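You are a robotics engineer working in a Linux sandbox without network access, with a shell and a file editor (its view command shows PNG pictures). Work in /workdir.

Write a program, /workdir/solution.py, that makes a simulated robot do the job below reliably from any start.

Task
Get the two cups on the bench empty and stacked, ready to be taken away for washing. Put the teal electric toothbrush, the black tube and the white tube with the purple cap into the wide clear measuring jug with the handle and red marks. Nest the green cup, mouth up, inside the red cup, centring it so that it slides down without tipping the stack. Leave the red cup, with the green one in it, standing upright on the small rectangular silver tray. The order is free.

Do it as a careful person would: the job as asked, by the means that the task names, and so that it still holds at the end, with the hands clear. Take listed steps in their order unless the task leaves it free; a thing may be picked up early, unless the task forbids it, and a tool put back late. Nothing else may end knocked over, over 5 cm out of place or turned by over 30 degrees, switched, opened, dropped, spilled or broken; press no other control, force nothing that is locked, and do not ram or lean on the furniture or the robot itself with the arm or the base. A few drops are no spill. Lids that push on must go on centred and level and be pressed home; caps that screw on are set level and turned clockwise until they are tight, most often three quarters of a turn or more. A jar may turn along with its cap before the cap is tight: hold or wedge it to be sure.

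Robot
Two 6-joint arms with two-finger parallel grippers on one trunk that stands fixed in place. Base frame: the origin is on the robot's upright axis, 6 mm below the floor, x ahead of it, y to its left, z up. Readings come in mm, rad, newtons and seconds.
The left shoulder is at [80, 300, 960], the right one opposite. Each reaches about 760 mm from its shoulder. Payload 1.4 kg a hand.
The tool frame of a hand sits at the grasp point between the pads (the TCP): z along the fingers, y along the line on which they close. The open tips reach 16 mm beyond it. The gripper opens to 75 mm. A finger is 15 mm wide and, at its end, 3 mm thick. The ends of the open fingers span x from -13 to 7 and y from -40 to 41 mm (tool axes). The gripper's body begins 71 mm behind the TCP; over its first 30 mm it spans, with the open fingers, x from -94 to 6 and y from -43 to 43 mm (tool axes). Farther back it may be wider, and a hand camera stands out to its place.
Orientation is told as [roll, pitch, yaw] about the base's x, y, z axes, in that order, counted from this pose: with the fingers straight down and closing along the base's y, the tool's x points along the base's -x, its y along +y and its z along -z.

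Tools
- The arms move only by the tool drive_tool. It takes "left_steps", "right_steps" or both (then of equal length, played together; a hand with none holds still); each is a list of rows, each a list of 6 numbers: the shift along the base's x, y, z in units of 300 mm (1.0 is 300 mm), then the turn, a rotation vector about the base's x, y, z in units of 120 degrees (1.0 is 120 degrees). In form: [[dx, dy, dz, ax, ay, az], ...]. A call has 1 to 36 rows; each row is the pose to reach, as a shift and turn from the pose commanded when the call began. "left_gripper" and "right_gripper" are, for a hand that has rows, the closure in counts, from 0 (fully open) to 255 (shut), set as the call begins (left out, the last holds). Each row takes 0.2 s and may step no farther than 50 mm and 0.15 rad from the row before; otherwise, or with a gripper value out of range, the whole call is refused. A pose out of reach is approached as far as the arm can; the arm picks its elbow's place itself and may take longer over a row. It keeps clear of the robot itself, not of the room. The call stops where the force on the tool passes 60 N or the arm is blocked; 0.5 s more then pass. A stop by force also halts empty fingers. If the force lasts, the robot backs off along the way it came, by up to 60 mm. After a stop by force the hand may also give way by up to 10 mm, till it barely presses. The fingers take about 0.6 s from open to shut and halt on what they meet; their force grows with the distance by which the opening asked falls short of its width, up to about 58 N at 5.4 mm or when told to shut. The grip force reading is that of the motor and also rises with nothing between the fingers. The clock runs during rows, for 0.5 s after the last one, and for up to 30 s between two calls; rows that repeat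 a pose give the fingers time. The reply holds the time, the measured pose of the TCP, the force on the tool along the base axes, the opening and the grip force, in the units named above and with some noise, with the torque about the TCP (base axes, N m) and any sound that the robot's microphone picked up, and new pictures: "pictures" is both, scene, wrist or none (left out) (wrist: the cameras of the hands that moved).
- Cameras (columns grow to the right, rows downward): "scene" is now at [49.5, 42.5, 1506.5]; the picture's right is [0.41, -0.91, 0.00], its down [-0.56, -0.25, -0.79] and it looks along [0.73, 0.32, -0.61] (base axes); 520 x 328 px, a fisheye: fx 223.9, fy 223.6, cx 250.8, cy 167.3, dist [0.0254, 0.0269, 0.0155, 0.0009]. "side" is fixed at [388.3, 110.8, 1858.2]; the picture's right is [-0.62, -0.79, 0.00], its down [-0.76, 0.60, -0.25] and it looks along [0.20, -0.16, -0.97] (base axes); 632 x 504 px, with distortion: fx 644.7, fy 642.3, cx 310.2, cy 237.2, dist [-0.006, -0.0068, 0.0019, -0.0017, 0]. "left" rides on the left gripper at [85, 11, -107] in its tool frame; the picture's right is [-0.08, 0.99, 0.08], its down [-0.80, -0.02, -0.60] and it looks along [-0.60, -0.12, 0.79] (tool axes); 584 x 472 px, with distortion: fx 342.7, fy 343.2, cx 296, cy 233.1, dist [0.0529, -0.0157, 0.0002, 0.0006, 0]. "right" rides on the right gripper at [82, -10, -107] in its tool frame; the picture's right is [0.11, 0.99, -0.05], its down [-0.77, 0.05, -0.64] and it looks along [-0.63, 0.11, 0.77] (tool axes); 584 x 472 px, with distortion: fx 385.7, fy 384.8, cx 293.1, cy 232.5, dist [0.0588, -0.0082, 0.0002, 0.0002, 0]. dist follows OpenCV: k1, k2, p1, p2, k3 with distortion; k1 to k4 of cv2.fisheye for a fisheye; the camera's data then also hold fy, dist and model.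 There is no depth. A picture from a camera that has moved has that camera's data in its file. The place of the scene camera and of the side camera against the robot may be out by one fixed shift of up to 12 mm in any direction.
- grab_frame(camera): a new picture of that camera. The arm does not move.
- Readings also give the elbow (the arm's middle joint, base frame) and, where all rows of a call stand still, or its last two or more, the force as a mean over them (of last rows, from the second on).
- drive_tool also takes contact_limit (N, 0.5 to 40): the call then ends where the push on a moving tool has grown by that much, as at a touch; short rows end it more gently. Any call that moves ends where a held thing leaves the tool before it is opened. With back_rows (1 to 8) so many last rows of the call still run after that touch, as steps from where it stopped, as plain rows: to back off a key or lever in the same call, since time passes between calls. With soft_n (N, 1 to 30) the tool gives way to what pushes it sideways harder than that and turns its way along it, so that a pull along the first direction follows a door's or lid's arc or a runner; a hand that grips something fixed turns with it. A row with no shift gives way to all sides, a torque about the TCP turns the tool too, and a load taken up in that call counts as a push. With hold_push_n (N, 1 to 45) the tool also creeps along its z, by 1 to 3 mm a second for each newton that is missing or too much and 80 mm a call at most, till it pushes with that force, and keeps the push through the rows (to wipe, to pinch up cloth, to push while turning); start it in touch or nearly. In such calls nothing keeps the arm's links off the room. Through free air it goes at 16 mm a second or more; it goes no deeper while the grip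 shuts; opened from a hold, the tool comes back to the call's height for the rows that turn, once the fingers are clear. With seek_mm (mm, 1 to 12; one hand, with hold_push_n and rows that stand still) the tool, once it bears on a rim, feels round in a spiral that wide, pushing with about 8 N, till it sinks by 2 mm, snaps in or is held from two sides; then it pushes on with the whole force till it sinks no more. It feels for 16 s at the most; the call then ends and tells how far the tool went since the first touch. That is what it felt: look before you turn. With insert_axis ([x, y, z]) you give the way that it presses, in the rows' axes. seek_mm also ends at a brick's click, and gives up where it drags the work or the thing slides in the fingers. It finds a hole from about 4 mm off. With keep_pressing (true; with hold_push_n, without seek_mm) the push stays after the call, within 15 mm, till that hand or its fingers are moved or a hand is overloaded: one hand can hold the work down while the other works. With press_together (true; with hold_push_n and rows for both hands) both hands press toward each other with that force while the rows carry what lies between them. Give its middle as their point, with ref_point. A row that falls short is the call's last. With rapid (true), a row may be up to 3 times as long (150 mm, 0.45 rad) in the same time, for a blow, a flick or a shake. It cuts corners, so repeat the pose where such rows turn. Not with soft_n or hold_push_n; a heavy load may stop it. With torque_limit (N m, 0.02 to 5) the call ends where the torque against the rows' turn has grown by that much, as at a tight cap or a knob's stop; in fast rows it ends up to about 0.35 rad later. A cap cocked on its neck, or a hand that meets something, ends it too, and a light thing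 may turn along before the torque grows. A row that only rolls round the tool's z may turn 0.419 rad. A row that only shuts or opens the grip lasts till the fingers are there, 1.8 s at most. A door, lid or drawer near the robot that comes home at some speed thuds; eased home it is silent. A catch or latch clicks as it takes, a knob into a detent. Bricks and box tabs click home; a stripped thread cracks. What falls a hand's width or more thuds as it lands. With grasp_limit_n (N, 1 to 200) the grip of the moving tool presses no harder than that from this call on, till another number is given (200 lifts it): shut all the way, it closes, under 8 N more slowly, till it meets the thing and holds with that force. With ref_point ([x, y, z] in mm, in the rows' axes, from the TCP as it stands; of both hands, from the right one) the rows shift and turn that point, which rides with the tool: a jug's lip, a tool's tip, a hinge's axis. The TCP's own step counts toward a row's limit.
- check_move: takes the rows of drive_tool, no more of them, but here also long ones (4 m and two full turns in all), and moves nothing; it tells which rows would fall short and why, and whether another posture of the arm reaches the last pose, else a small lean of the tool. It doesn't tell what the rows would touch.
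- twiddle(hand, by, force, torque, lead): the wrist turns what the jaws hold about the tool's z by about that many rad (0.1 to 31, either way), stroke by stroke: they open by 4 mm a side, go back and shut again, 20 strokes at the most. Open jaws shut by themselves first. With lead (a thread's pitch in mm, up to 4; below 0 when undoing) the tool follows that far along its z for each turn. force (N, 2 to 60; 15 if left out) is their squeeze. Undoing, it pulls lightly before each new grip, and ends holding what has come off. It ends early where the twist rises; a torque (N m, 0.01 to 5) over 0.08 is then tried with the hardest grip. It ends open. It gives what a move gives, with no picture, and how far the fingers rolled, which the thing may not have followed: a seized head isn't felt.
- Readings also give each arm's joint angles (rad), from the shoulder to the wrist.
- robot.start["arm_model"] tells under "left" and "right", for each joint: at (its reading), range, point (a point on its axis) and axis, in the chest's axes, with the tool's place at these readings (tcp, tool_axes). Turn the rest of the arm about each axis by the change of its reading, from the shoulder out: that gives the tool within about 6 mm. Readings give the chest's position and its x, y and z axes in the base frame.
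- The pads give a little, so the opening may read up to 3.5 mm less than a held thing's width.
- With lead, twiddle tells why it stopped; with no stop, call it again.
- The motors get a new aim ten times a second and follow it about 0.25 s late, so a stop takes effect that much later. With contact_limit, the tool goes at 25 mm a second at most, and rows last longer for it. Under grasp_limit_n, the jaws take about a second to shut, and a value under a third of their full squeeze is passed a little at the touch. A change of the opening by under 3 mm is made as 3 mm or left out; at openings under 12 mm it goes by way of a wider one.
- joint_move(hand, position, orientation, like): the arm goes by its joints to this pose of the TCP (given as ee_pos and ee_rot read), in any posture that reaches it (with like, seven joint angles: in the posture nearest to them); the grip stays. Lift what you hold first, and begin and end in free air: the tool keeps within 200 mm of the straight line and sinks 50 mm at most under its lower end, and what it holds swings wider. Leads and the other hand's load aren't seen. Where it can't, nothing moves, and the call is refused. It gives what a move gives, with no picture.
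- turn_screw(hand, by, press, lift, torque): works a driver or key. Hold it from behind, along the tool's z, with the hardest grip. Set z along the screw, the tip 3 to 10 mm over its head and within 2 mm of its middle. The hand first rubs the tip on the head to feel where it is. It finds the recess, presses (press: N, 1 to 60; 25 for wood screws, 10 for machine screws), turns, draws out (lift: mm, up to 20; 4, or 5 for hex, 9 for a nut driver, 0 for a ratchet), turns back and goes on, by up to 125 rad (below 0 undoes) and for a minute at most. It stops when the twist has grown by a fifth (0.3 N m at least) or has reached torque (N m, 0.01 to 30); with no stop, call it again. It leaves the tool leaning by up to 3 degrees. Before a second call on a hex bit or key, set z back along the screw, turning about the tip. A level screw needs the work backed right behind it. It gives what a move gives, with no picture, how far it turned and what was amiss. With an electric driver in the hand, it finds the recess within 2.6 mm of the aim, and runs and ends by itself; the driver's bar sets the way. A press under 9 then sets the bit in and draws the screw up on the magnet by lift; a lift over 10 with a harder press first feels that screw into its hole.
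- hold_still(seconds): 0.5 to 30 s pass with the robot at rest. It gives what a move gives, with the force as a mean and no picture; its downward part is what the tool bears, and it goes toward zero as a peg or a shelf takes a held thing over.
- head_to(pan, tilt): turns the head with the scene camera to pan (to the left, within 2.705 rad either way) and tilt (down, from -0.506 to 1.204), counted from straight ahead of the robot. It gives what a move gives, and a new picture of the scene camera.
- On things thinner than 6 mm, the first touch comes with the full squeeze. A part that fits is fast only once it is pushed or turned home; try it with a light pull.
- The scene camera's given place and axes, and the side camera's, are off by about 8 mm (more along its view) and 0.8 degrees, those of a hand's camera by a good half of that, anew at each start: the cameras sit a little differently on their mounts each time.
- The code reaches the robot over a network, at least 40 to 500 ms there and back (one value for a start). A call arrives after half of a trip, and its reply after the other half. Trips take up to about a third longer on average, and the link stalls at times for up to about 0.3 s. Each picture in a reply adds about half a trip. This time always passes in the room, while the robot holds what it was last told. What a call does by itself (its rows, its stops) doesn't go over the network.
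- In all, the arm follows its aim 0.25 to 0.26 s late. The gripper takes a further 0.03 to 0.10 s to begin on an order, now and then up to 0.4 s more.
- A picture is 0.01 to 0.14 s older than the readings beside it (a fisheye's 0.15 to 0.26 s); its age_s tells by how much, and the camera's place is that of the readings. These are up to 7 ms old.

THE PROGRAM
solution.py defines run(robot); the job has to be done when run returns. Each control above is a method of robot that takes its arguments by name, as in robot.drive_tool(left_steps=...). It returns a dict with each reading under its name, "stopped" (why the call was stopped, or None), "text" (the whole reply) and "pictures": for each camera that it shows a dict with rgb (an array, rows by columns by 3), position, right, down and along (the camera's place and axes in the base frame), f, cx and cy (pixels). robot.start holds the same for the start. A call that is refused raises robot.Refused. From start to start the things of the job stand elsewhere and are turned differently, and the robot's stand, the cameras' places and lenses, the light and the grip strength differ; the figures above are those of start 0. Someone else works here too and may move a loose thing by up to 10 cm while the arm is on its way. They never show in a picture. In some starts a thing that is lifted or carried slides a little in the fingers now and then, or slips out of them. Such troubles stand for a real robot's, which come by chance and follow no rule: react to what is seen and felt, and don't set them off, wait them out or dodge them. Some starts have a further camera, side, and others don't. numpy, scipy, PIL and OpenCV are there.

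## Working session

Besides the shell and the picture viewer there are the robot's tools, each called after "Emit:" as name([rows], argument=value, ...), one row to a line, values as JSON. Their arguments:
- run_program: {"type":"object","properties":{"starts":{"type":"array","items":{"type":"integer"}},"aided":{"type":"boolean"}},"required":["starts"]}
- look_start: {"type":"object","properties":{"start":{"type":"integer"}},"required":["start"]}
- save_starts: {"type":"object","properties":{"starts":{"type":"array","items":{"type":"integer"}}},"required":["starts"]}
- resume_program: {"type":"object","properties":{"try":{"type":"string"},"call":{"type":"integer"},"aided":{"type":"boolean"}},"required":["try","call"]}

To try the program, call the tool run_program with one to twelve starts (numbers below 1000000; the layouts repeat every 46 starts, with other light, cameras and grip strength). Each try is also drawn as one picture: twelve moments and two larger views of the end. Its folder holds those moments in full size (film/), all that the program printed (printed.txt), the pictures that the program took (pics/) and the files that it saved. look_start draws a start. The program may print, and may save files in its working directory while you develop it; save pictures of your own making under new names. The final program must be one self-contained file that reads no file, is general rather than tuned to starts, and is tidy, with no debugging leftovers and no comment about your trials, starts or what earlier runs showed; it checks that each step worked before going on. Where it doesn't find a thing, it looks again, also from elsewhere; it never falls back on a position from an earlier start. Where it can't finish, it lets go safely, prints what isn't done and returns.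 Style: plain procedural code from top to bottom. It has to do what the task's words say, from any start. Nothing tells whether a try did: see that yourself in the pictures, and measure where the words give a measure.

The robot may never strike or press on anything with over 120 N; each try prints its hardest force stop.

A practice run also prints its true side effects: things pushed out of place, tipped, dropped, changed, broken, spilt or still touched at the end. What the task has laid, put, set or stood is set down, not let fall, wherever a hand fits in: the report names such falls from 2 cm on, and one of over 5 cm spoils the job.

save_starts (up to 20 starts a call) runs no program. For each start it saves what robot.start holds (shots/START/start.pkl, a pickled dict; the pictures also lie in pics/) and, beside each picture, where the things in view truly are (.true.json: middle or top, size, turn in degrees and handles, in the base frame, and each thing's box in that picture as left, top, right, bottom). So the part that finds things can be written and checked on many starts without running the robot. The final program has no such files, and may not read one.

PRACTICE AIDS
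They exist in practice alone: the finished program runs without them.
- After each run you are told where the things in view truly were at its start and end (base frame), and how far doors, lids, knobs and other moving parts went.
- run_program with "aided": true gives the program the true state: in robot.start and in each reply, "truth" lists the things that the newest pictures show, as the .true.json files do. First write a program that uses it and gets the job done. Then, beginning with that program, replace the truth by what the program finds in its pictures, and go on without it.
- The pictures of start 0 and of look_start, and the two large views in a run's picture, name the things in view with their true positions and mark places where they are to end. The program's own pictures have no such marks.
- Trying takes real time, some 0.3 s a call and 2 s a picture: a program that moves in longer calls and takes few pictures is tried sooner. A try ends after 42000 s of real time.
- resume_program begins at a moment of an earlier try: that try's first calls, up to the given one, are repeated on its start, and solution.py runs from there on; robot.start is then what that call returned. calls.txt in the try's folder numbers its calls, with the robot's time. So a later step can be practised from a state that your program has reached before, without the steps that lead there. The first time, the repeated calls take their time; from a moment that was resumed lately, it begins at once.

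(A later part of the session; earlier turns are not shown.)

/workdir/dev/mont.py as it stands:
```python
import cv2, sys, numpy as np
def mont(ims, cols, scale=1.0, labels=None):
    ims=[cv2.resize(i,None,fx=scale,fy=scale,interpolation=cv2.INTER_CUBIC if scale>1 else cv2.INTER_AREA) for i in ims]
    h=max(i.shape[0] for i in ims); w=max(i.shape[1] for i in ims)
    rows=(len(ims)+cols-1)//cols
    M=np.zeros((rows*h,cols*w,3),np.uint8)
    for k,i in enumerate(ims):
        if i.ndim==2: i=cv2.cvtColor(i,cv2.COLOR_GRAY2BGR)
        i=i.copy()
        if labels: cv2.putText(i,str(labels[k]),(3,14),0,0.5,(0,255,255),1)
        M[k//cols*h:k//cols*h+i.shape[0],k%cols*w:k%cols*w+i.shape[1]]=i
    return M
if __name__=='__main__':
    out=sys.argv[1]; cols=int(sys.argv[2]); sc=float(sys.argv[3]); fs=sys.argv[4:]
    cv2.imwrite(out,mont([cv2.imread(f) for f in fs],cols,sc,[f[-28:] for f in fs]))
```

View /tmp/a.png

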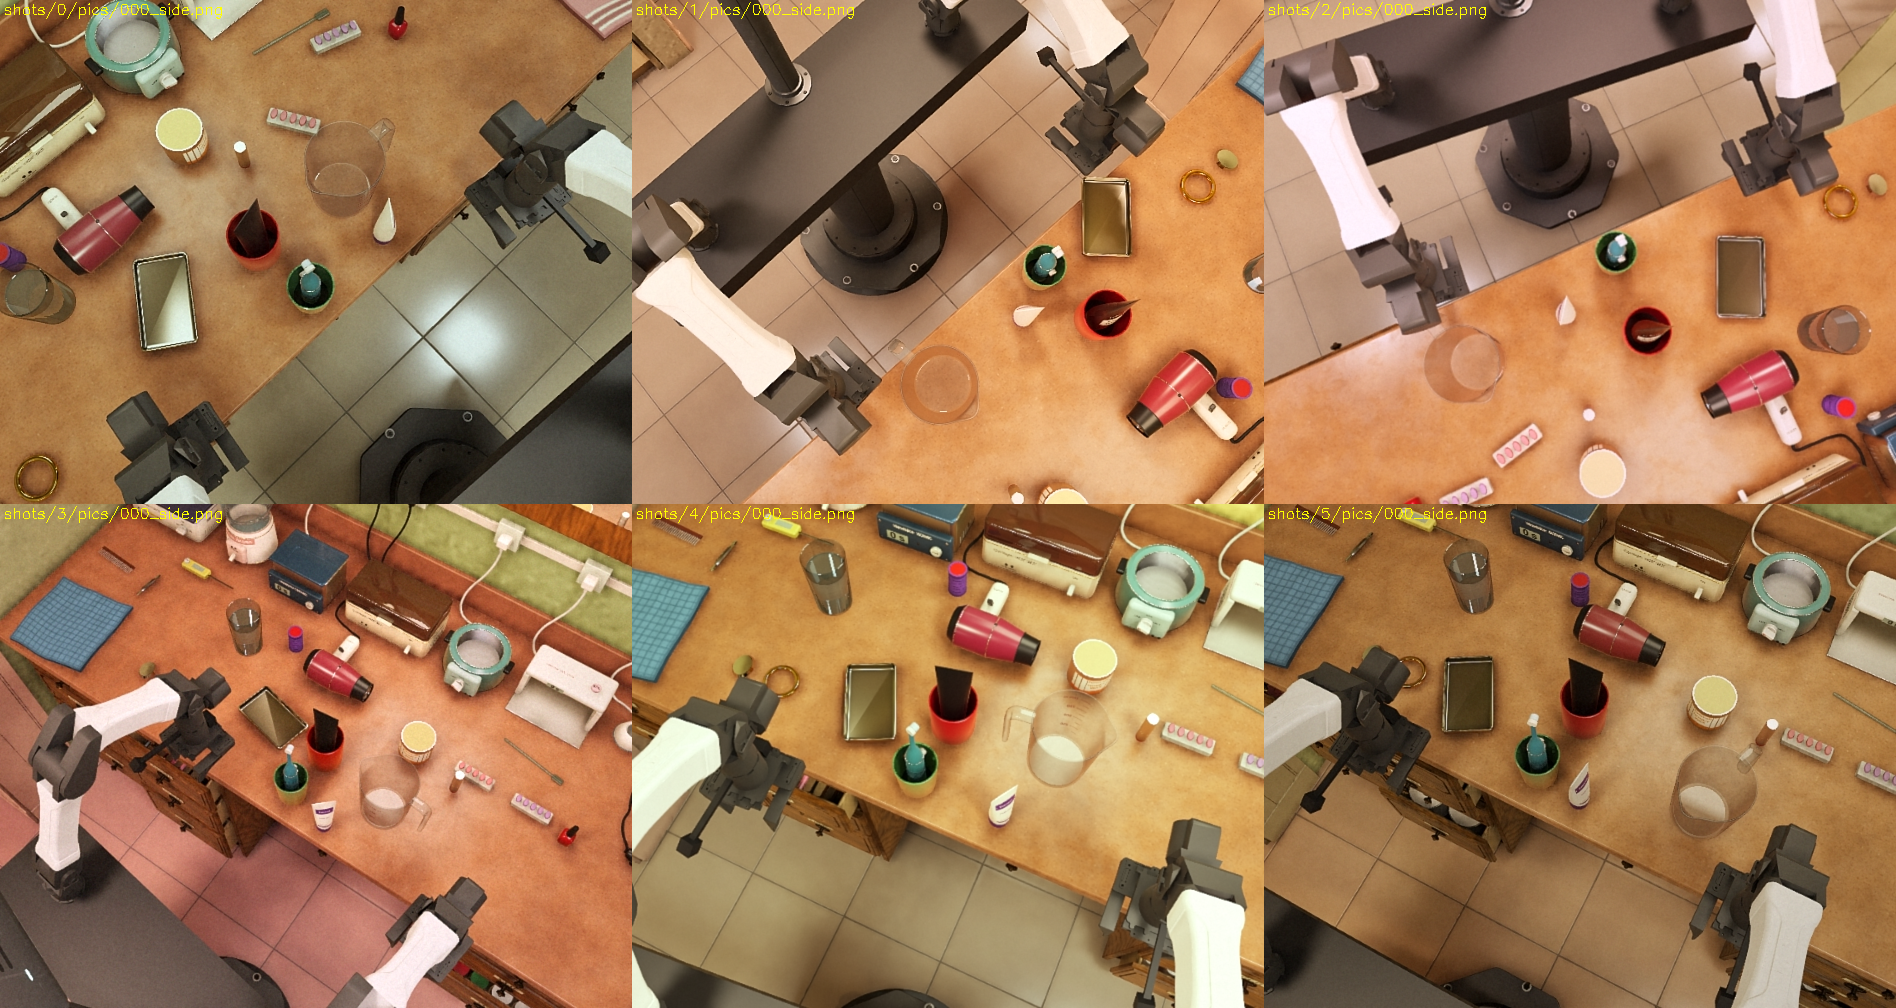

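View /tmp/b.png

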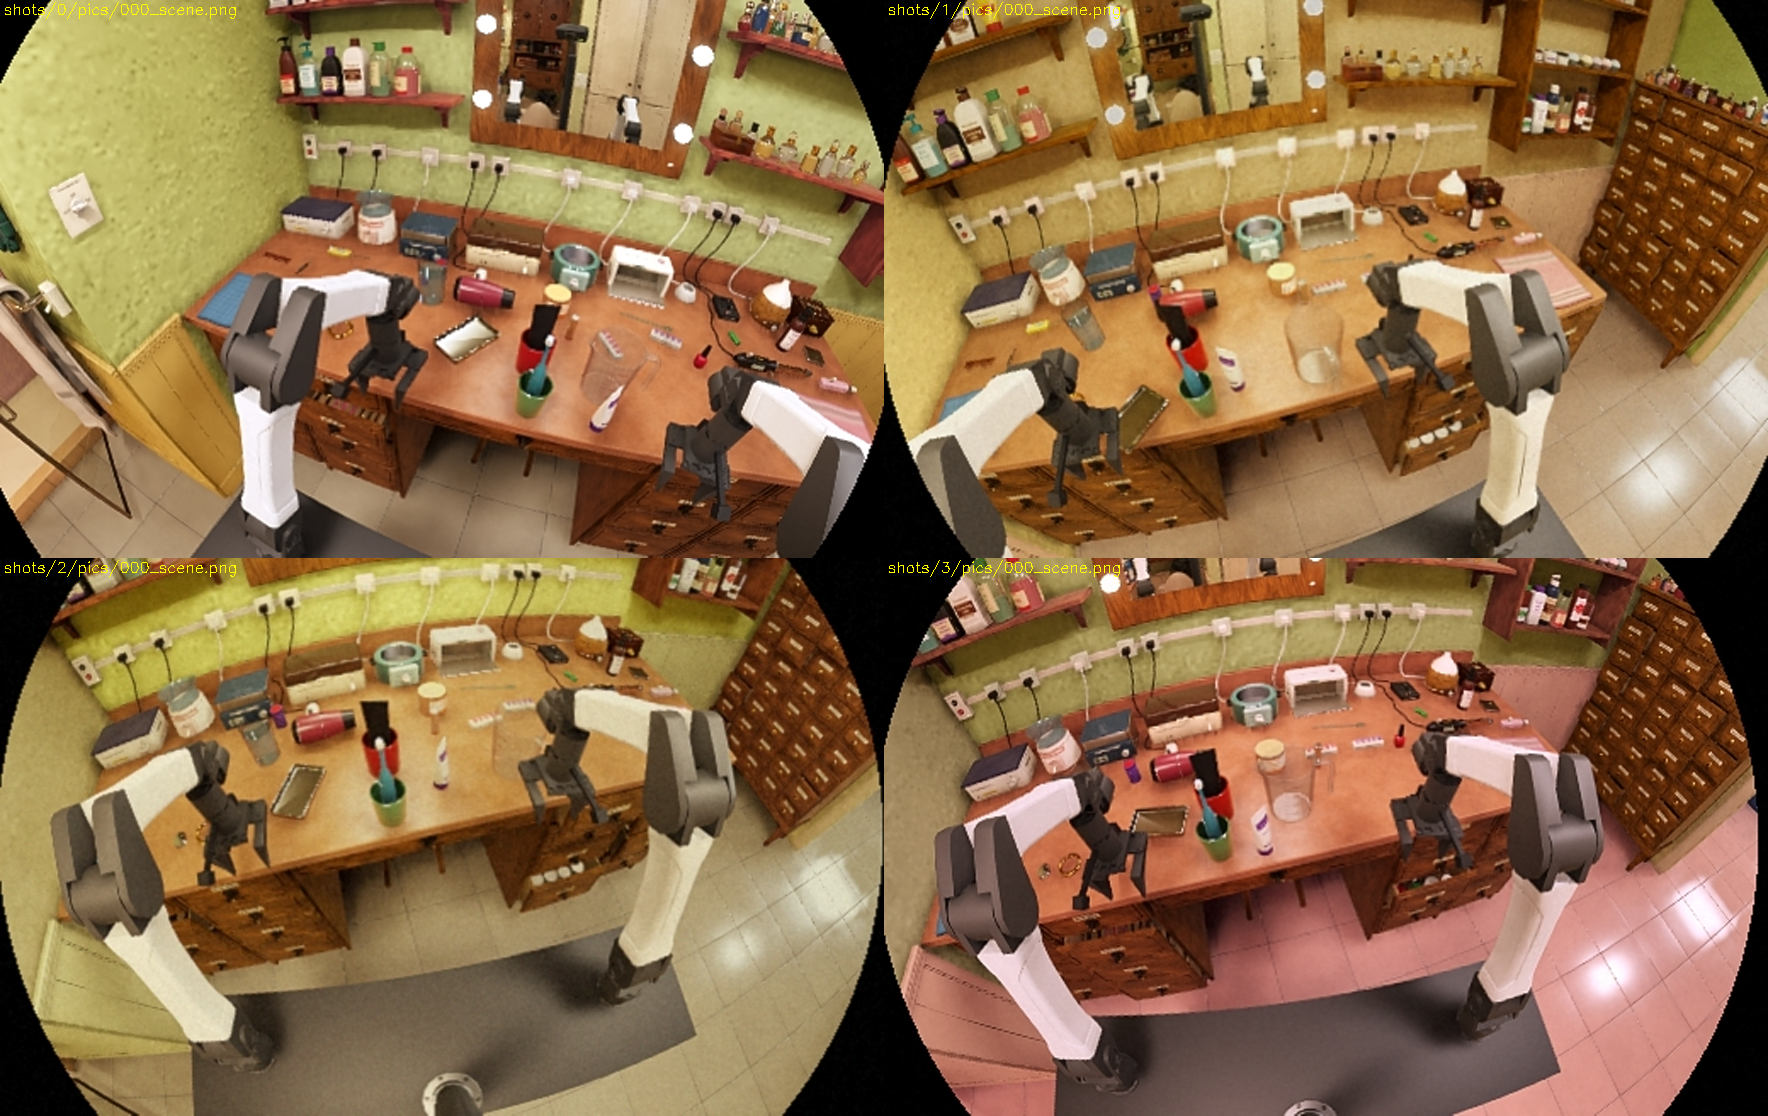

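```bash
cd /workdir && cat > solution.py <<'E'
import numpy as np, pickle
from scipy.spatial.transform import Rotation as Rot
R0=np.diag([-1.,1,-1])
LOG=[]
S={}
def keep(tag,r):
    S['r']=r
    LOG.append((tag,r)); return r
def pose(h):
    r=S['r']; return np.array(r[h+'_ee_pos']), Rot.from_euler('xyz',r[h+'_ee_rot']).as_matrix()@R0
def ori(az,th,roll=0):
    return Rot.from_euler('ZY',[az,-th],degrees=True).as_matrix()@R0@Rot.from_euler('z',roll,degrees=True).as_matrix()
def go(robot,tg,pic='wrist',tag=''):
    n=1;D={}
    for h,(p,R) in tg.items():
        p0,Rr=S[h]; d=np.array(p)-p0; w=Rot.from_matrix(R@Rr.T).as_rotvec(); D[h]=(d,w)
        n=max(n,int(np.ceil(max(np.linalg.norm(d)/30,np.linalg.norm(w)/0.1))))
        S[h]=(np.array(p,float),R)
    kw={h+'_steps':[list(map(float,np.r_[d/300,w/np.radians(120)]*min(1,(i+1)/n))) for i in range(n+2)] for h,(d,w) in D.items()}
    r=keep((tag,tg),robot.drive_tool(pictures=pic,**kw))
    for h,(p,R) in tg.items():
        q,Q=pose(h); print(h,np.round(p),'err',np.round(q-p,1),np.round(Rot.from_matrix(Q@R.T).as_rotvec(degrees=True),1),r[h+'_ft_force'],r[h+'_joint angles'],r['stopped'])
    return r
def run(robot):
    keep('start',robot.start)
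    for h in('left','right'): S[h]=pose(h)
    go(robot,{'left':([380,300,1050],ori(0,10)),'right':([380,-300,1050],ori(0,10))},'none')
    r=keep('head',robot.head_to(pan=0.0,tilt=0.85)); print(r['text'])
    for x,y,z,az,th in [(400,280,1130,-25,25),(400,200,1130,-15,20),(420,150,1100,-10,30),(420,150,1050,-10,45),(420,150,1000,-20,60),(420,150,950,-30,45),(400,150,950,-30,20),(450,300,1100,-45,30),(400,280,1130,-25,25)]:
        r=go(robot,{'left':([x,y,z],ori(az,th)),'right':([x,-y,z+ (50 if z<1000 else 0)],ori(-az,th))})
    print(r['text']); print(r.keys()); print(r['truth'])
    keep('side',robot.grab_frame(camera='side'))
    keep('scene',robot.grab_frame(camera='scene'))
    pickle.dump(LOG,open('log.pkl','wb'))
E
python3 - <<'E'
import cv2,sys
sys.path.insert(0,'/workdir/dev')
from mont import mont
a=cv2.imread('/workdir/shots/4/pics/000_side.png')[130:340,190:500]
cv2.imwrite('/tmp/a.png',mont([a],1,4))
E
```

```text
(no output)
```

Emit:
run_program(starts=[0], aided=true)

```text
start 0: the program ran to its end; ended at 22 s after 13 calls; force stops 0; side effects: none; picture: runs/003_start0/film.png
truly, at the start (base frame, mm): electric toothbrush middle [530.0, 22.0, 935.0], turned 86.0 degrees; measuring jug middle [641.0, -144.0, 899.0], turned -85.0 degrees; face wash tube middle [645.0, 42.0, 926.0], turned 109.0 degrees; hair gel tube middle [536.0, -134.0, 889.0], turned -33.0 degrees; rinse mug middle [530.0, 22.0, 869.0], turned 86.0 degrees; red cup middle [645.0, 42.0, 874.0], turned 109.0 degrees; jewellery tray middle [666.0, 211.0, 834.0], turned -29.0 degrees; gold bangle middle [567.0, 517.0, 831.0], turned 95.0 degrees; polish drawer middle [582.0, 515.0, 705.0], slid to 0.0 (shut 0.0, open 240.0); silver locket middle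 [560.0, 596.0, 832.0], turned 95.0 degrees; toothbrush head middle [538.0, 21.0, 1031.0], turned to 0.0 degrees (shut 0.0, open 360.0); roller drawer middle [663.0, -486.0, 705.0], slid to 0.0 (shut 0.0, open 240.0); water beaker middle [776.0, 353.0, 891.0], turned 95.0 degrees; wide middle drawer middle [622.0, 14.0, 723.0], slid to 0.0 (shut 0.0, open 240.0); lip pencil middle [531.0, 400.0, 522.0], turned -85.0 degrees; eye pencil middle [529.0, 421.0, 522.0], turned -86.0 degrees
truly, at the end (base frame, mm): electric toothbrush middle [530.0, 22.0, 935.0], turned 86.0 degrees; measuring jug middle [641.0, -144.0, 899.0], turned -85.0 degrees; face wash tube middle [645.0, 42.0, 926.0], turned 109.0 degrees; hair gel tube middle [536.0, -134.0, 889.0], turned -33.0 degrees; rinse mug middle [530.0, 22.0, 869.0], turned 86.0 degrees; red cup middle [645.0, 42.0, 874.0], turned 109.0 degrees; jewellery tray middle [666.0, 211.0, 834.0], turned -29.0 degrees; toothbrush head middle [538.0, 21.0, 1031.0], turned to 0.0 degrees (shut 0.0, open 360.0); gold bangle middle [567.0, 517.0, 831.0], turned 95.0 degrees; toothbrush button middle [548.0, 20.0, 926.0], slid to -0.0 (shut 0.0, open 3.0); silver locket middle [560.0, 596.0, 832.0], turned 95.0 degrees; water beaker middle [776.0, 353.0, 891.0], turned 95.0 degrees
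truly, parts that move: polish drawer slides from 0 (shut) to 240 (open) mm: 0 at the start, 0 to 0 on the way, 0 at the end; toothbrush head turns from 0 (shut) to 360 (open) degrees: 0 at the start, 0 to 0 on the way, 0 at the end; roller drawer slides from 0 (shut) to 240 (open) mm: 0 at the start, 0 to 0 on the way, 0 at the end; wide middle drawer slides from 0 (shut) to 240 (open) mm: 0 at the start, 0 to 0 on the way, 0 at the end; toothbrush button slides from 0 (shut) to 3 (open) mm: -0 at the start, -0 to -0 on the way, -0 at the end
 of: [2.793, -1.396]
chest position: [0.1, -0.1, 960.0]
chest axes: [[1.0, 0.0, 0.0], [0.0, 1.0, 0.0], [0.0, 0.0, 1.0]]
head pan, tilt: [0.0, 0.852]
dict_keys(['stopped', 'text', 't', 'left_ee_pos', 'left_ee_rot', 'left_ft_force', 'left_mean force', 'left_moment', 'left_finger_gap', 'left_grip_force', 'left_joint angles', 'left_elbow', 'right_ee_pos', 'right_ee_rot', 'right_ft_force', 'right_mean force', 'right_moment', 'right_finger_gap', 'right_grip_force', 'right_joint angles', 'right_elbow', "left joints allow a turn about the tool's z of", "right joints allow a turn about the tool's z of", 'chest position', 'chest axes', 'head pan, tilt', 'truth', 'pictures'])
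[{'name': 'electric toothbrush', 'centre': [530.0, 22.0, 935.0], 'size': [30.0, 30.0, 207.0], 'yaw': 86.0, 'tilt': 0, 'foot_top_z': [831.0, 1038.0]}, {'name': 'measuring jug', 'centre': [641.0, -144.0, 899.0], 'size': [173.0, 120.0, 145.0], 'yaw': -85.0, 'tilt': 0, 'foot_top_z': [826.0, 971.0], 'handles': [[647.0, -224.0, 906.0]]}, {'name': 'face wash tube', 'centre': [645.0, 42.0, 926.0], 'size': [58.0, 41.0, 190.0], 'yaw': 109.0, 'tilt': 0, 'foot_top_z': [831.0, 1021.0]}, {'name': 'hair gel tube', 'centre': [536.0, -134.0, 889.0], 'size': [49.0, 35.0, 125.0], 'yaw': -33.0, 'tilt': 0, 'foot_top_z': [826.0, 951.0]}, {'name': 'rinse mug', 'centre': [530.0, 22.0, 869.0], 'size': [72.0, 68.0, 85.0], 'yaw': 86.0, 'tilt': 0, 'foot_top_z': [826.0, 911.0]}, {'name': 'red cup', 'centre': [645.0, 42.0, 874.0], 'size': [80.0, 76.0, 95.0], 'yaw': 109.0, 'tilt': 0, 'foot_top_z': [826.0, 921.0]}, {'name': 'jewellery tray', 'centre': [666.0, 211.0, 834.0], 'size': [150.0, 90.0, 16.0], 'yaw': -29.0, 'tilt': 0, 'foot_top_z': [826.0, 842.0]}, {'name': 'toothbrush head', 'centre': [538.0, 21.0, 1031.0], 'moves': 'turns', 'axis': [1.0, -0.07, 0.0], 'pivot': [530.0, 22.0, 1031.0], 'now': 0.0, 'shut_open': [0.0, 360.0]}, {'name': 'gold bangle', 'centre': [567.0, 517.0, 831.0], 'size': [75.0, 74.0, 14.0], 'yaw': 95.0, 'tilt': 0, 'foot_top_z': [824.0, 838.0]}, {'name': 'toothbrush button', 'centre': [548.0, 20.0, 926.0], 'handles': [[551.0, 20.0, 926.0]], 'moves': 'slides', 'axis': [-1.0, 0.07, 0.0], 'now': -0.0, 'shut_open': [0.0, 3.0]}, {'name': 'silver locket', 'centre': [560.0, 596.0, 832.0], 'size': [40.0, 50.0, 12.0], 'yaw': 95.0, 'tilt': 0, 'foot_top_z': [826.0, 838.0]}, {'name': 'water beaker', 'centre': [776.0, 353.0, 891.0], 'size': [80.0, 76.0, 130.0], 'yaw': 95.0, 'tilt': 0, 'foot_top_z':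 [826.0, 956.0]}]
```

```bash
cd /workdir; ls runs/003_start0 runs/003_start0/pics | head -70; cut -c1-260 runs/003_start0/printed.txt | head -70; cat runs/003_start0/calls.txt | cut -c1-200; python3 dev/mont.py /tmp/b.png 3 1 $(ls runs/003_start0/pics/*left.png | sed -n '2,7p')
```

```text
runs/003_start0:
calls.txt
film
film.png
log.pkl
pics
printed.txt
solution.py

runs/003_start0/pics:
000_left.json
000_left.png
000_right.json
000_right.png
000_scene.json
000_scene.png
000_side.json
000_side.png
002_scene.json
002_scene.png
003_left.json
003_left.png
003_right.json
003_right.png
004_left.json
004_left.png
004_right.json
004_right.png
005_left.json
005_left.png
005_right.json
005_right.png
006_left.json
006_left.png
006_right.json
006_right.png
008_left.json
008_left.png
008_right.json
008_right.png
009_left.json
009_left.png
009_right.json
009_right.png
010_left.json
010_left.png
010_right.json
010_right.png
012_left.json
012_left.png
012_right.json
012_right.png
013_left.json
013_left.png
013_right.json
013_right.png
014_side.json
014_side.png
015_scene.json
015_scene.png
left [ 380  300 1050] err [ 0.2 -0.9 -4.2] [ 0.1  0.4 -0.3] [-0.6, -0.2, -0.8] [0.003, 0.236, 0.0, 1.279, 1.457, 1.573, -0.002] None
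right [ 380 -300 1050] err [ 1.4  2.3 -6.5] [0.1 0.9 0.1] [2.1, 1.3, -0.1] [0.005, 0.25, 0.0, 1.272, 1.461, 1.569, 0.003] None
t: 3.7
left_ee_pos: [380.2, 299.1, 1045.9]
left_ee_rot: [0.002, -0.169, -0.005]
left_ft_force: [0.9, 0.1, -1.0]
left_moment: [0.04, -0.06, -0.01]
left_finger_gap: 75.0
left_grip_force: 0.1
left_joint angles: [0.003, 0.236, 0.0, 1.279, 1.457, 1.573, -0.002]
left_elbow: [141.9, 300.1, 1217.1]
right_ee_pos: [381.4, -297.7, 1043.5]
right_ee_rot: [0.002, -0.159, 0.002]
right_ft_force: [2.1, 0.7, 0.8]
right_moment: [0.0, -0.02, 0.0]
right_finger_gap: 75.0
right_grip_force: 0.0
right_joint angles: [0.005, 0.25, 0.0, 1.272, 1.461, 1.569, 0.003]
right_elbow: [145.0, -299.0, 1216.0]
chest position: [0.1, -0.1, 960.0]
chest axes: [[1.0, 0.0, 0.0], [0.0, 1.0, 0.0], [0.0, 0.0, 1.0]]
head pan, tilt: [0.0, 0.852]
left [ 400  280 1130] err [ -0.7   3.  -12.1] [0.5 1.4 2.5] [-5.6, -0.6, -7.4] [0.021, 0.218, 0.0, 1.009, 1.529, 1.422, -0.344] None
right [ 400 -280 1130] err [  0.6  -3.  -14.9] [-0.8  1.7 -2.7] [0.1, -0.5, -2.6] [0.024, 0.222, 0.0, 1.018, 1.524, 1.429, -0.339] None
left [ 400  200 1130] err [ -4.2  55.2 -10.6] [-0.9 -2.8 -4.7] [4.0, 1.2, 5.1] [0.117, 0.218, 0.0, 1.002, 1.531, 1.484, -0.209] None
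right [ 400 -200 1130] err [ -1.6 -63.4 -12.8] [ 1.1 -2.6  6. ] [-3.0, -0.5, -4.1] [0.086, 0.223, 0.0, 1.005, 1.527, 1.457, -0.258] None
left [ 420  150 1100] err [ -1.2  54.5 -11.2] [ 0.1 -1.9 -4.8] [3.0, -1.7, 3.4] [0.265, 0.106, 0.0, 1.325, 1.155, 1.581, 0.0] None
right [ 420 -150 1100] err [ -2.6 -63.7 -11.8] [-0.3 -2.6  6. ] [3.2, 0.5, 3.9] [0.239, 0.079, 0.0, 1.363, 1.133, 1.562, -0.044] None
left [ 420  150 1050] err [-2.  53.7 -9.1] [ 1.1 -2.  -4.1] [3.2, -0.1, 2.2] [0.283, -0.175, 0.0, 1.915, 0.585, 1.616, 0.005] None
right [ 420 -150 1050] err [ -1.3 -63.8 -10.5] [-1.5 -3.2  5.3] [3.7, -0.1, 2.4] [0.244, -0.197, 0.0, 1.951, 0.552, 1.581, -0.042] None
left [ 420  150 1000] err [-1.7 52.8 -8.6] [ 1.9 -2.6 -3.4] [3.1, -0.8, 1.2] [0.215, -0.314, 0.0, 2.393, -0.009, 1.422, -0.134] None
right [ 420 -150 1000] err [ -2.1 -62.7 -10.7] [-2.4 -3.5  4.2] [3.5, 1.4, 1.4] [0.175, -0.326, 0.0, 2.417, -0.028, 1.381, -0.171] None
left [420 150 950] err [-3.8 54.  -8.4] [ 0.  -3.  -4.2] [-3.5, -1.3, -1.1] [0.169, -0.113, 0.0, 2.264, 0.201, 1.278, -0.316] None
right [ 420 -150 1000] err [ -3.9 -63.6 -11.8] [-0.2 -4.2  5. ] [-4.7, 0.1, -2.4] [0.134, -0.173, 0.0, 2.131, 0.387, 1.248, -0.356] None
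left [400 150 950] err [-3.1 55.7 -8.2] [-1.7 -2.5 -4.5] [-2.8, 0.9, -1.9] [0.248, 0.117, 0.0, 1.859, 0.789, 1.433, -0.328] None
right [ 400 -150 1000] err [ -3.5 -63.5 -10.6] [ 2.3 -2.9  5.7] [-5.9, -1.3, -2.8] [0.218, 0.089, 0.0, 1.702, 0.97, 1.407, -0.37] None
left [ 450  300 1100] err [ -3.2  51.5 -11.8] [-0.8 -2.2 -4.1] [-6.5, -3.5, -6.7] [-0.246, 0.38, 0.0, 0.942, 1.527, 1.086, -1.037] None
right [ 450 -300 1100] err [ -3.7 -60.  -13.4] [ 0.9 -3.   4.9] [-7.4, 2.9, -6.2] [-0.272, 0.379, 0.0, 0.955, 1.525, 1.068, -1.079] None
left [ 400  280 1130] err [ -0.4  51.9 -13.9] [-0.9 -2.5 -4.2] [1.9, 1.1, 0.9] [-0.161, 0.18, 0.0, 1.079, 1.492, 1.283, -0.616] None
right [ 400 -280 1130] err [ -2.5 -59.  -16.6] [ 1.1 -2.9  5.4] [3.4, -1.3, 2.9] [-0.19, 0.168, 0.0, 1.108, 1.482, 1.258, -0.661] None
t: 21.1
left_ee_pos: [399.6, 331.9, 1116.1]
left_ee_rot: [0.007, -0.482, -0.513]
left_ft_force: [1.9, 1.1, 0.9]
left_mean force: [1.81, 1.47, 1.39]
left_moment: [-0.02, -0.08, -0.05]
left_finger_gap: 75.0
left_grip_force: 0.0
left_joint angles: [-0.161, 0.18, 0.0, 1.079, 1.492, 1.283, -0.616]
left_elbow: [126.2, 311.1, 1219.9]
right_ee_pos: [397.5, -339.0, 1113.4]
right_ee_rot: [-0.007, -0.49, 0.534]
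right_ft_force: [3.4, -1.3, 2.9]
right_mean force: [4.05, -1.95, 4.16]
right_moment: [0.01, 0.01, 0.06]
right_finger_gap: 75.0
right_grip_force: 0.1
right_joint angles: [-0.19, 0.168, 0.0, 1.108, 1.482, 1.258, -0.661]
right_elbow: [123.2, -312.2, 1220.0]
left joints allow a turn about the tool's z of: [1.396, -2.793]
right joints allow a turn about the tool's z of: [2.793, -1.396]
chest position: [0.1, -0.1, 960.0]
chest axes: [[1.0, 0.0, 0.0], [0.0, 1.0, 0.0], [0.0, 0.0, 1.0]]
head pan, tilt: [0.0, 0.852]
dict_keys(['stopped', 'text', 't', 'left_ee_pos', 'left_ee_rot', 'left_ft_force', 'left_mean force', 'left_moment', 'left_finger_gap', 'left_grip_force', 'left_joint angles', 'left_elbow', 'right_ee_pos', 'right_ee_rot', 'right_ft_force', 'right_mean force', '
[{'name': 'electric toothbrush', 'centre': [530.0, 22.0, 935.0], 'size': [30.0, 30.0, 207.0], 'yaw': 86.0, 'tilt': 0, 'foot_top_z': [831.0, 1038.0]}, {'name': 'measuring jug', 'centre': [641.0, -144.0, 899.0], 'size': [173.0, 120.0, 145.0], 'yaw': -85.0, 'tilt
1 2.2 s drive_tool
2 3.7 s head_to
3 5.6 s drive_tool
4 6.6 s drive_tool
5 8.4 s drive_tool
6 10.3 s drive_tool
7 12.3 s drive_tool
8 14.4 s drive_tool
9 16.6 s drive_tool
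10 19.1 s drive_tool
11 21.1 s drive_tool
12 21.4 s grab_frame
13 21.7 s grab_frame
```

View /tmp/b.png

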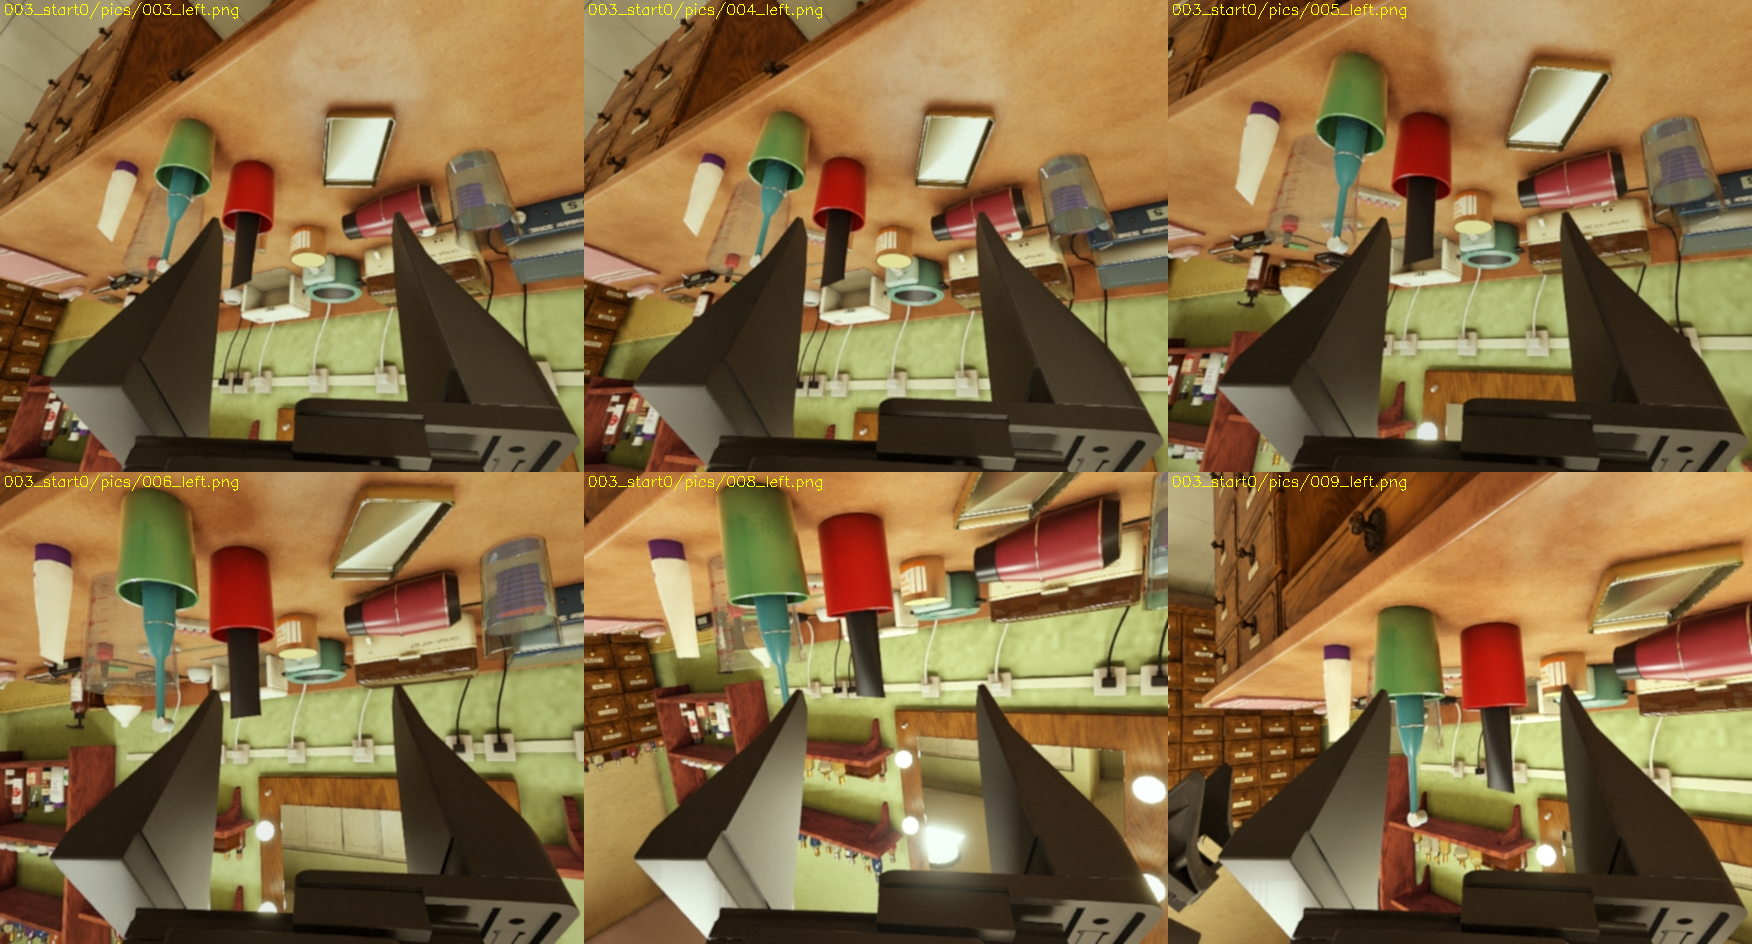

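```bash
cd /workdir && cat > dev/geo.py <<'E'
import numpy as np, cv2, pickle, json, glob
from scipy.spatial.transform import Rotation as Rot
from mont import mont
def camR(c): return np.array([c['right'],c['down'],c['along']],float)
def proj(c,P,R=None,t=None):
    R=camR(c) if R is None else R; t=np.array(c['position']) if t is None else t
    q=(np.asarray(P,float)-t)@R.T
    d=c['dist']
    if c['model']=='fisheye':
        r=np.hypot(q[...,0],q[...,1])+1e-9; th=np.arctan2(r,q[...,2]); t2=th*th
        s=th*(1+t2*(d[0]+t2*(d[1]+t2*(d[2]+t2*d[3]))))/r
        x=q[...,0]*s;y=q[...,1]*s
    else:
        z=np.maximum(q[...,2],1); x=q[...,0]/z;y=q[...,1]/z; r2=np.minimum(x*x+y*y,2)
        k=1+r2*(d[0]+r2*(d[1]+r2*d[4]))
        x,y=x*k+2*d[2]*x*y+d[3]*(r2+2*x*x), y*k+d[2]*(r2+2*y*y)+2*d[3]*x*y
    return np.stack([c['cx']+c['f']*x,c['cy']+c['fy']*y],-1)
def circ(c,r,z,n=48):
    a=np.linspace(0,2*np.pi,n); return np.c_[c[0]+r*np.cos(a),c[1]+r*np.sin(a),np.full(n,z)]
def lines(T):
    L=[]
    def g(n): t=T[n]; return np.array(t['centre']),np.radians(t['yaw']),t['foot_top_z']
    c,y,z=g('rinse mug'); L+=[circ(c,34,z[1]),circ(c,28,z[0])]
    c,y,z=g('red cup'); L+=[circ(c,38,z[1]),circ(c,32,z[0])]
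    c,y,z=g('measuring jug'); c=c-14*np.array([np.cos(y),np.sin(y),0]); L+=[circ(c,60,z[1]),circ(c,50,z[0])]
    c,y,z=g('jewellery tray'); u=np.array([np.cos(y),np.sin(y),0]);v=np.array([-u[1],u[0],0])
    L+=[np.array([[*(c+a*75*u+b*45*v)[:2],z[1]] for a,b in[(1,1),(1,-1),(-1,-1),(-1,1),(1,1)]])]
    for n,w,r in(('face wash tube',29,18),('hair gel tube',24.5,16)):
        c,y,z=g(n); u=np.array([np.cos(y),np.sin(y),0]); t=np.r_[c[:2],z[1]]; L+=[np.array([t-w*u,t+w*u]),circ(c,r,z[0])]
    c,y,z=g('electric toothbrush'); L+=[np.array([[*c[:2],z[0]],[*c[:2],z[1]]])]
    return L
def overlay(c,T,R=None,t=None,s=2):
    im=cv2.resize(cv2.cvtColor(c['rgb'],cv2.COLOR_RGB2BGR),None,fx=s,fy=s,interpolation=cv2.INTER_CUBIC)
    for l in lines(T): cv2.polylines(im,[np.int32(((proj(c,l,R,t)+.5)*s-.5)*16)],False,(255,255,0),1,cv2.LINE_AA,4)
    return im
E
cat > /tmp/t.py <<'E'
import sys; sys.path.insert(0,'dev')
from geo import *
L=pickle.load(open('runs/003_start0/log.pkl','rb'))
T={t['name']:t for t in L[0][1]['truth']}
ims=[overlay(L[i][1]['pictures'][h],T,s=1)[::-1,::-1] for h in('left','right') for i in (3,5,7)]
ims+=[overlay(L[-2][1]['pictures']['side'],T,s=1)[:472,:584],overlay(L[-1][1]['pictures']['scene'],T,s=3)[250:722,500:1084],overlay(L[9][1]['pictures']['right'],T,s=1)[::-1,::-1]]
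cv2.imwrite('/tmp/a.png',mont(ims,3))
E
python3 /tmp/t.py
```

```text
(no output)
```

View /tmp/a.png

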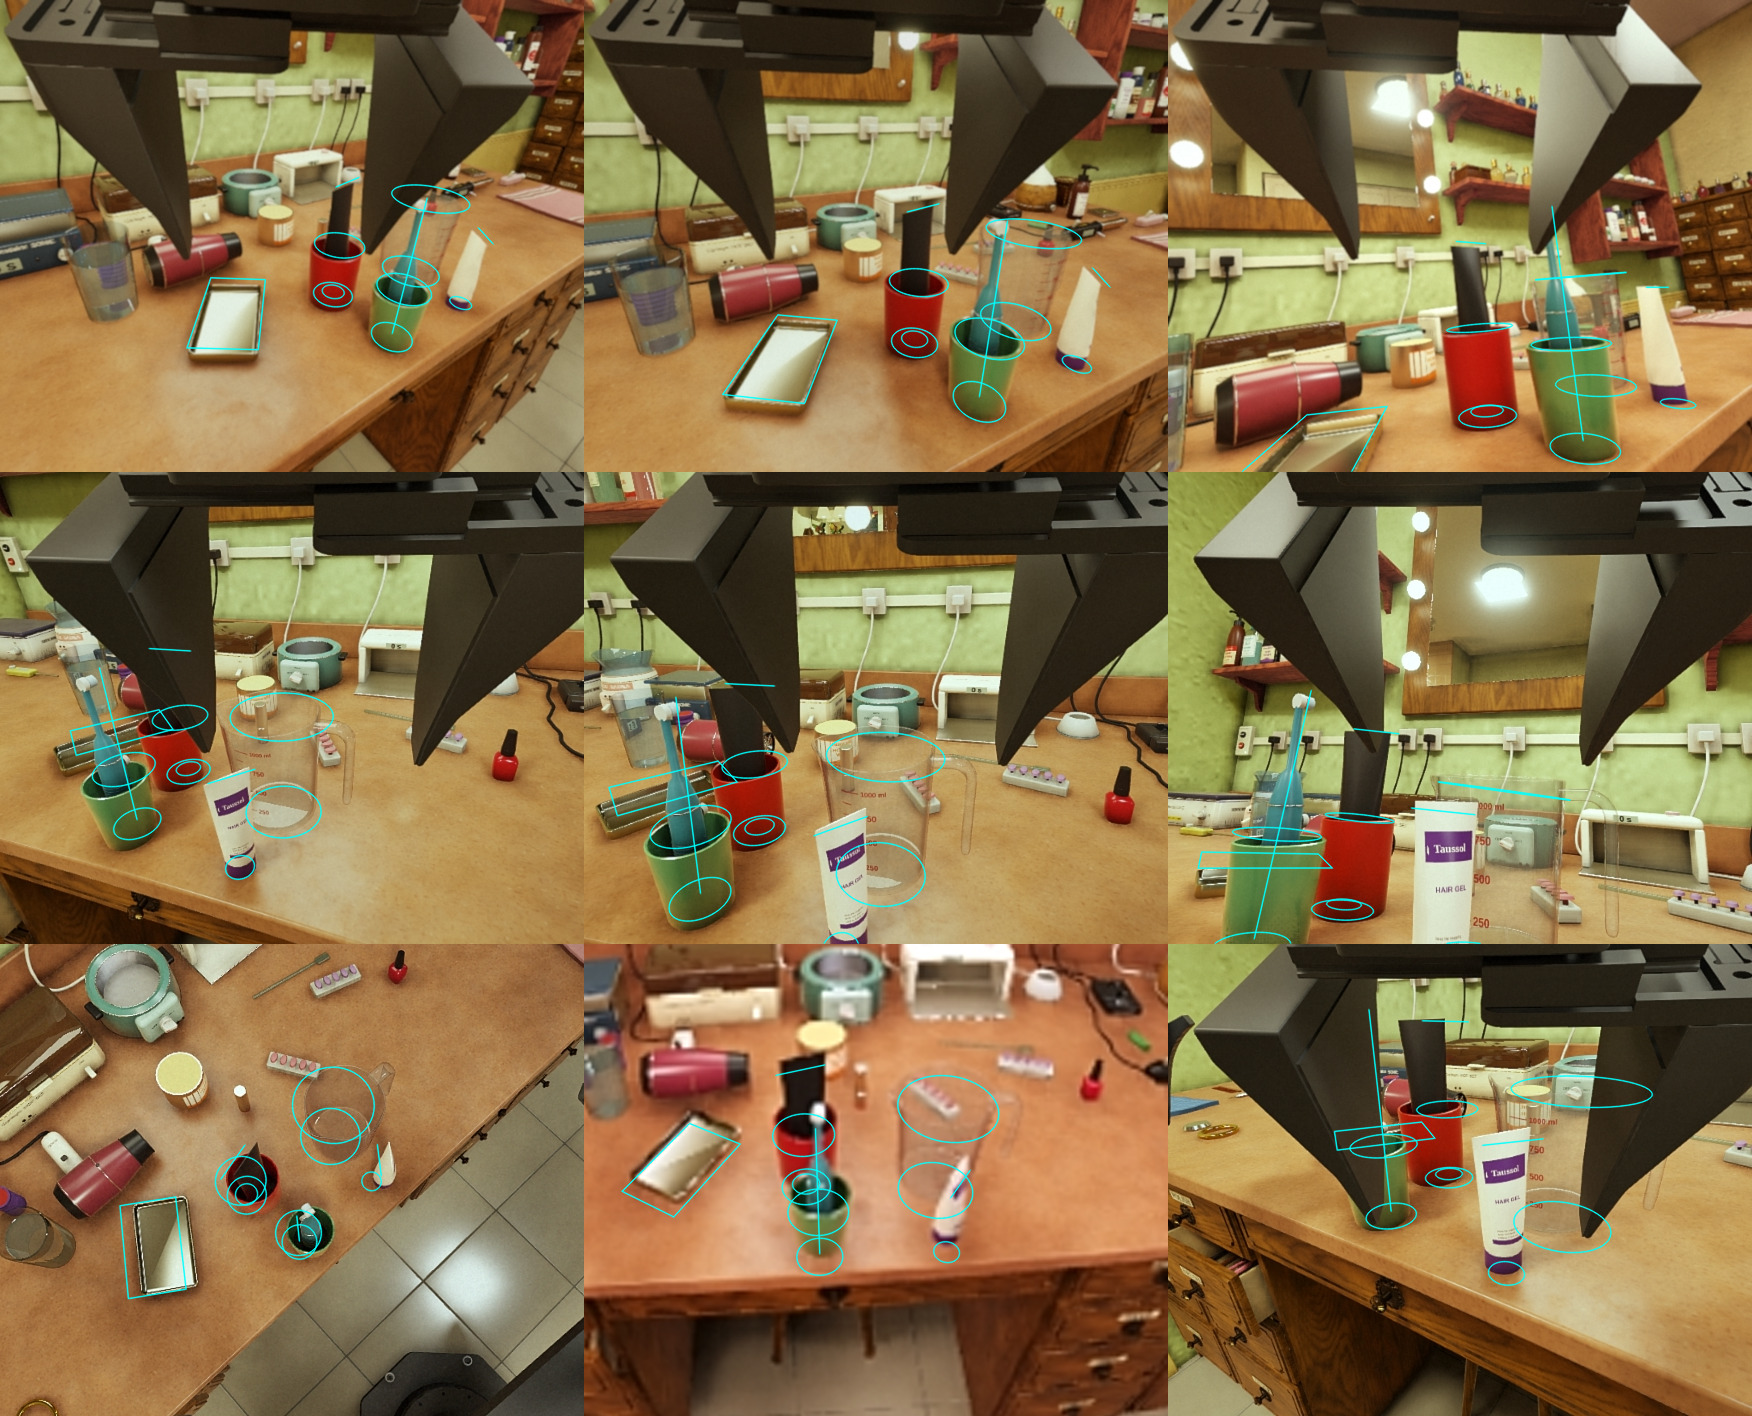

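```bash
cd /workdir && cat > /tmp/t.py <<'E'
import sys,time; sys.path.insert(0,'dev')
from geo import *
L=pickle.load(open('runs/003_start0/log.pkl','rb'))
print(L[-2][1].keys()); print(L[-2][1]['truth'][:2]); print(L[3][1]['pictures']['left'].keys()); print(L[-2][1]['text'][:300])
sift=cv2.SIFT_create(contrastThreshold=0.02)
F=[]
for h in('left','right'):
  for i in range(3,12):
    c=L[i][1]['pictures'][h]; t=time.time()
    k,d=sift.detectAndCompute(cv2.cvtColor(c['rgb'],cv2.COLOR_RGB2GRAY),None); F.append((k,d)); print(len(k),round(time.time()-t,2),end='; ')
print()
bf=cv2.BFMatcher()
for a in F:
    print(' '.join('%4d'%sum(m.distance<0.7*n.distance for m,n in bf.knnMatch(a[1],b[1],k=2)) for b in F))
for s in range(0,36,3):
    d=pickle.load(open(f'shots/{s}/start.pkl','rb'))
    o=[]
    for h in('left','right'):
        c=d['pictures'][h]; R=Rot.from_euler('xyz',d[h+'_ee_rot']).as_matrix()@np.diag([-1,1,-1])
        o+=[np.round(R.T@(c['position']-d[h+'_ee_pos'])),np.round(R.T@c['along'],2),c['f'],c['rgb'].shape[:2]]
    print(s,*o,d['pictures']['scene']['f'],d['pictures']['side']['position'],d['left_ee_pos'])
E
python3 /tmp/t.py
```

```text
dict_keys(['stopped', 'text', 'taken', 'truth', 'pictures'])
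[{'name': 'electric toothbrush', 'centre': [530.0, 22.0, 935.0], 'size': [30.0, 30.0, 207.0], 'yaw': 86.0, 'tilt': 0, 'foot_top_z': [831.0, 1038.0]}, {'name': 'measuring jug', 'centre': [641.0, -144.0, 899.0], 'size': [173.0, 120.0, 145.0], 'yaw': -85.0, 'tilt': 0, 'foot_top_z': [826.0, 971.0], 'handles': [[647.0, -224.0, 906.0]]}]
dict_keys(['position', 'right', 'down', 'along', 'f', 'cx', 'cy', 'fy', 'dist', 'model', 'age_s', 'rgb'])
taken
1444 0.11; 1432 0.06; 1490 0.06; 1499 0.06; 1588 0.06; 1655 0.06; 1284 0.05; 1528 0.06; 1593 0.06; 1142 0.05; 1088 0.05; 1282 0.06; 1280 0.05; 1321 0.05; 1161 0.05; 1237 0.05; 1447 0.06; 1220 0.05; 
1444  432  165   73   51   50   80   66  281   17   12    9   13   26   15   14   17    9
 415 1432  222   77   48   49   69   57  189   12   22   11   17   27    7   14   14   19
 163  217 1490  189   78   54   35   54  117   10   19   12   27   21   17   12    9   16
  62   77  186 1499  153   56   33   43   69    8    9   17   25   25   20   15    7   18
  49   45   62  141 1588  141   44   38   55   16   15   18   22   18   11   12   16   14
  56   52   45   54  152 1655   76   39   61   13   19   11   20   30   14   18   15    9
  66   54   40   53   49   71 1284   36  103   21   16   12   20   24   10   20    9   15
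  62   55   47   45   42   39   55 1528   86   18    9    9   28   29   17   21   12   22
 297  198  123   71   66   78  105   85 1593   17    8    9   15   27   21   26   17   16
  15   18   16   16   15   18   14   17   14 1142  389  119   53   46   45   72   54  154
   6   21   24   19   17   17   21   20   17  381 1088  137   52   38   48   67   52  137
  19   21   23   36   27   17   22   14   18  121  146 1282  149   67   65   59   61  113
  12   10   10   44   21   17   17   16   23   70   59  142 1280  102   80   69   39   59
  13   10   17   25   22   14   12   10   15   31   38   58   93 1321  122   34   51   55
  15   12   15   21   20   13   20   17   11   46   49   54   79  128 1161   76   65   80
  13   17   21   25   16   20   31   29   22   78   73   60   73   55   81 1237   62   94
  17   15   11   15   16   17   18   21   18   50   42   56   47   53   70   48 1447   90
   8   20   18   29   16   11   14   19   16  141  130   88   51   60   76   91   92 1220
0 [  85.   11. -107.] [-0.6  -0.11  0.79] 342.7 (472, 584) [  81.  -10. -107.] [-0.63  0.11  0.77] 385.7 (472, 584) 223.9 [ 388.3  110.8 1858.2] [396.8, 299.7, 885.1]
3 [  77.    9. -103.] [-0.64 -0.13  0.76] 426.3 (472, 584) [  81.  -14. -102.] [-0.66  0.03  0.75] 373.7 (472, 584) 216.3 [ 143.  -297.1 2140.7] [398.0, 297.8, 886.5]
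6 [  89.   14. -107.] [-0.56 -0.11  0.82] 423.1 (472, 584) [  77.   -2. -103.] [-0.57  0.09  0.82] 437.2 (472, 584) 210.7 [ 316.1   50.6 1867.6] [398.5, 297.6, 884.7]
9 [  85.    9. -103.] [-0.58 -0.11  0.81] 416.3 (472, 584) [  84.   -4. -101.] [-0.6   0.11  0.79] 373.3 (472, 584) 229.4 [  90.6  -52.1 2134. ] [398.0, 299.2, 885.6]
12 [  83.   12. -101.] [-0.68 -0.02  0.73] 344.7 (472, 584) [  79.   -9. -103.] [-0.6   0.04  0.8 ] 398.0 (472, 584) 231.3 [ 300.8   61.5 1866.4] [399.8, 303.4, 887.2]
15 [  79.    5. -102.] [-0.55 -0.01  0.84] 437.5 (472, 584) [  86.   -9. -104.] [-0.66  0.07  0.75] 381.2 (472, 584) 231.1 [ 491.  -151.6 1927.2] [397.5, 299.5, 885.2]
18 [  89.    6. -106.] [-0.55 -0.    0.84] 416.9 (472, 584) [  83.   -4. -107.] [-0.63  0.13  0.77] 441.8 (472, 584) 211.5 [ 382.2  -63.1 1869.3] [397.4, 297.7, 885.2]
21 [  88.   11. -104.] [-0.59 -0.05  0.81] 358.6 (472, 584) [  80.   -2. -104.] [-0.62  0.09  0.78] 422.9 (472, 584) 232.6 [ 268.    76.8 1866.5] [398.1, 297.1, 884.5]
24 [  81.   15. -107.] [-0.6 -0.   0.8] 360.9 (472, 584) [  77.   -9. -103.] [-0.58  0.11  0.81] 402.0 (472, 584) 228.9 [ 443.2 -228.4 1927.5] [397.6, 299.1, 885.0]
27 [  82.    6. -107.] [-0.59 -0.1   0.8 ] 368.1 (472, 584) [  80.  -14. -107.] [-0.64  0.04  0.77] 373.2 (472, 584) 220.7 [ 322.8  -39.3 1859.3] [397.6, 299.0, 885.4]
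30 [  86.    9. -105.] [-0.57 -0.13  0.81] 438.6 (472, 584) [  88.  -10. -108.] [-0.61  0.1   0.79] 366.1 (472, 584) 221.2 [ 360.4 -176.5 1843.9] [393.7, 300.3, 888.6]
33 [  81.    4. -107.] [-0.66 -0.07  0.75] 382.4 (472, 584) [  82.  -10. -104.] [-0.56  0.1   0.82] 400.0 (472, 584) 223.4 [ 252.    -7.4 1844.5] [395.5, 301.5, 889.6]
```

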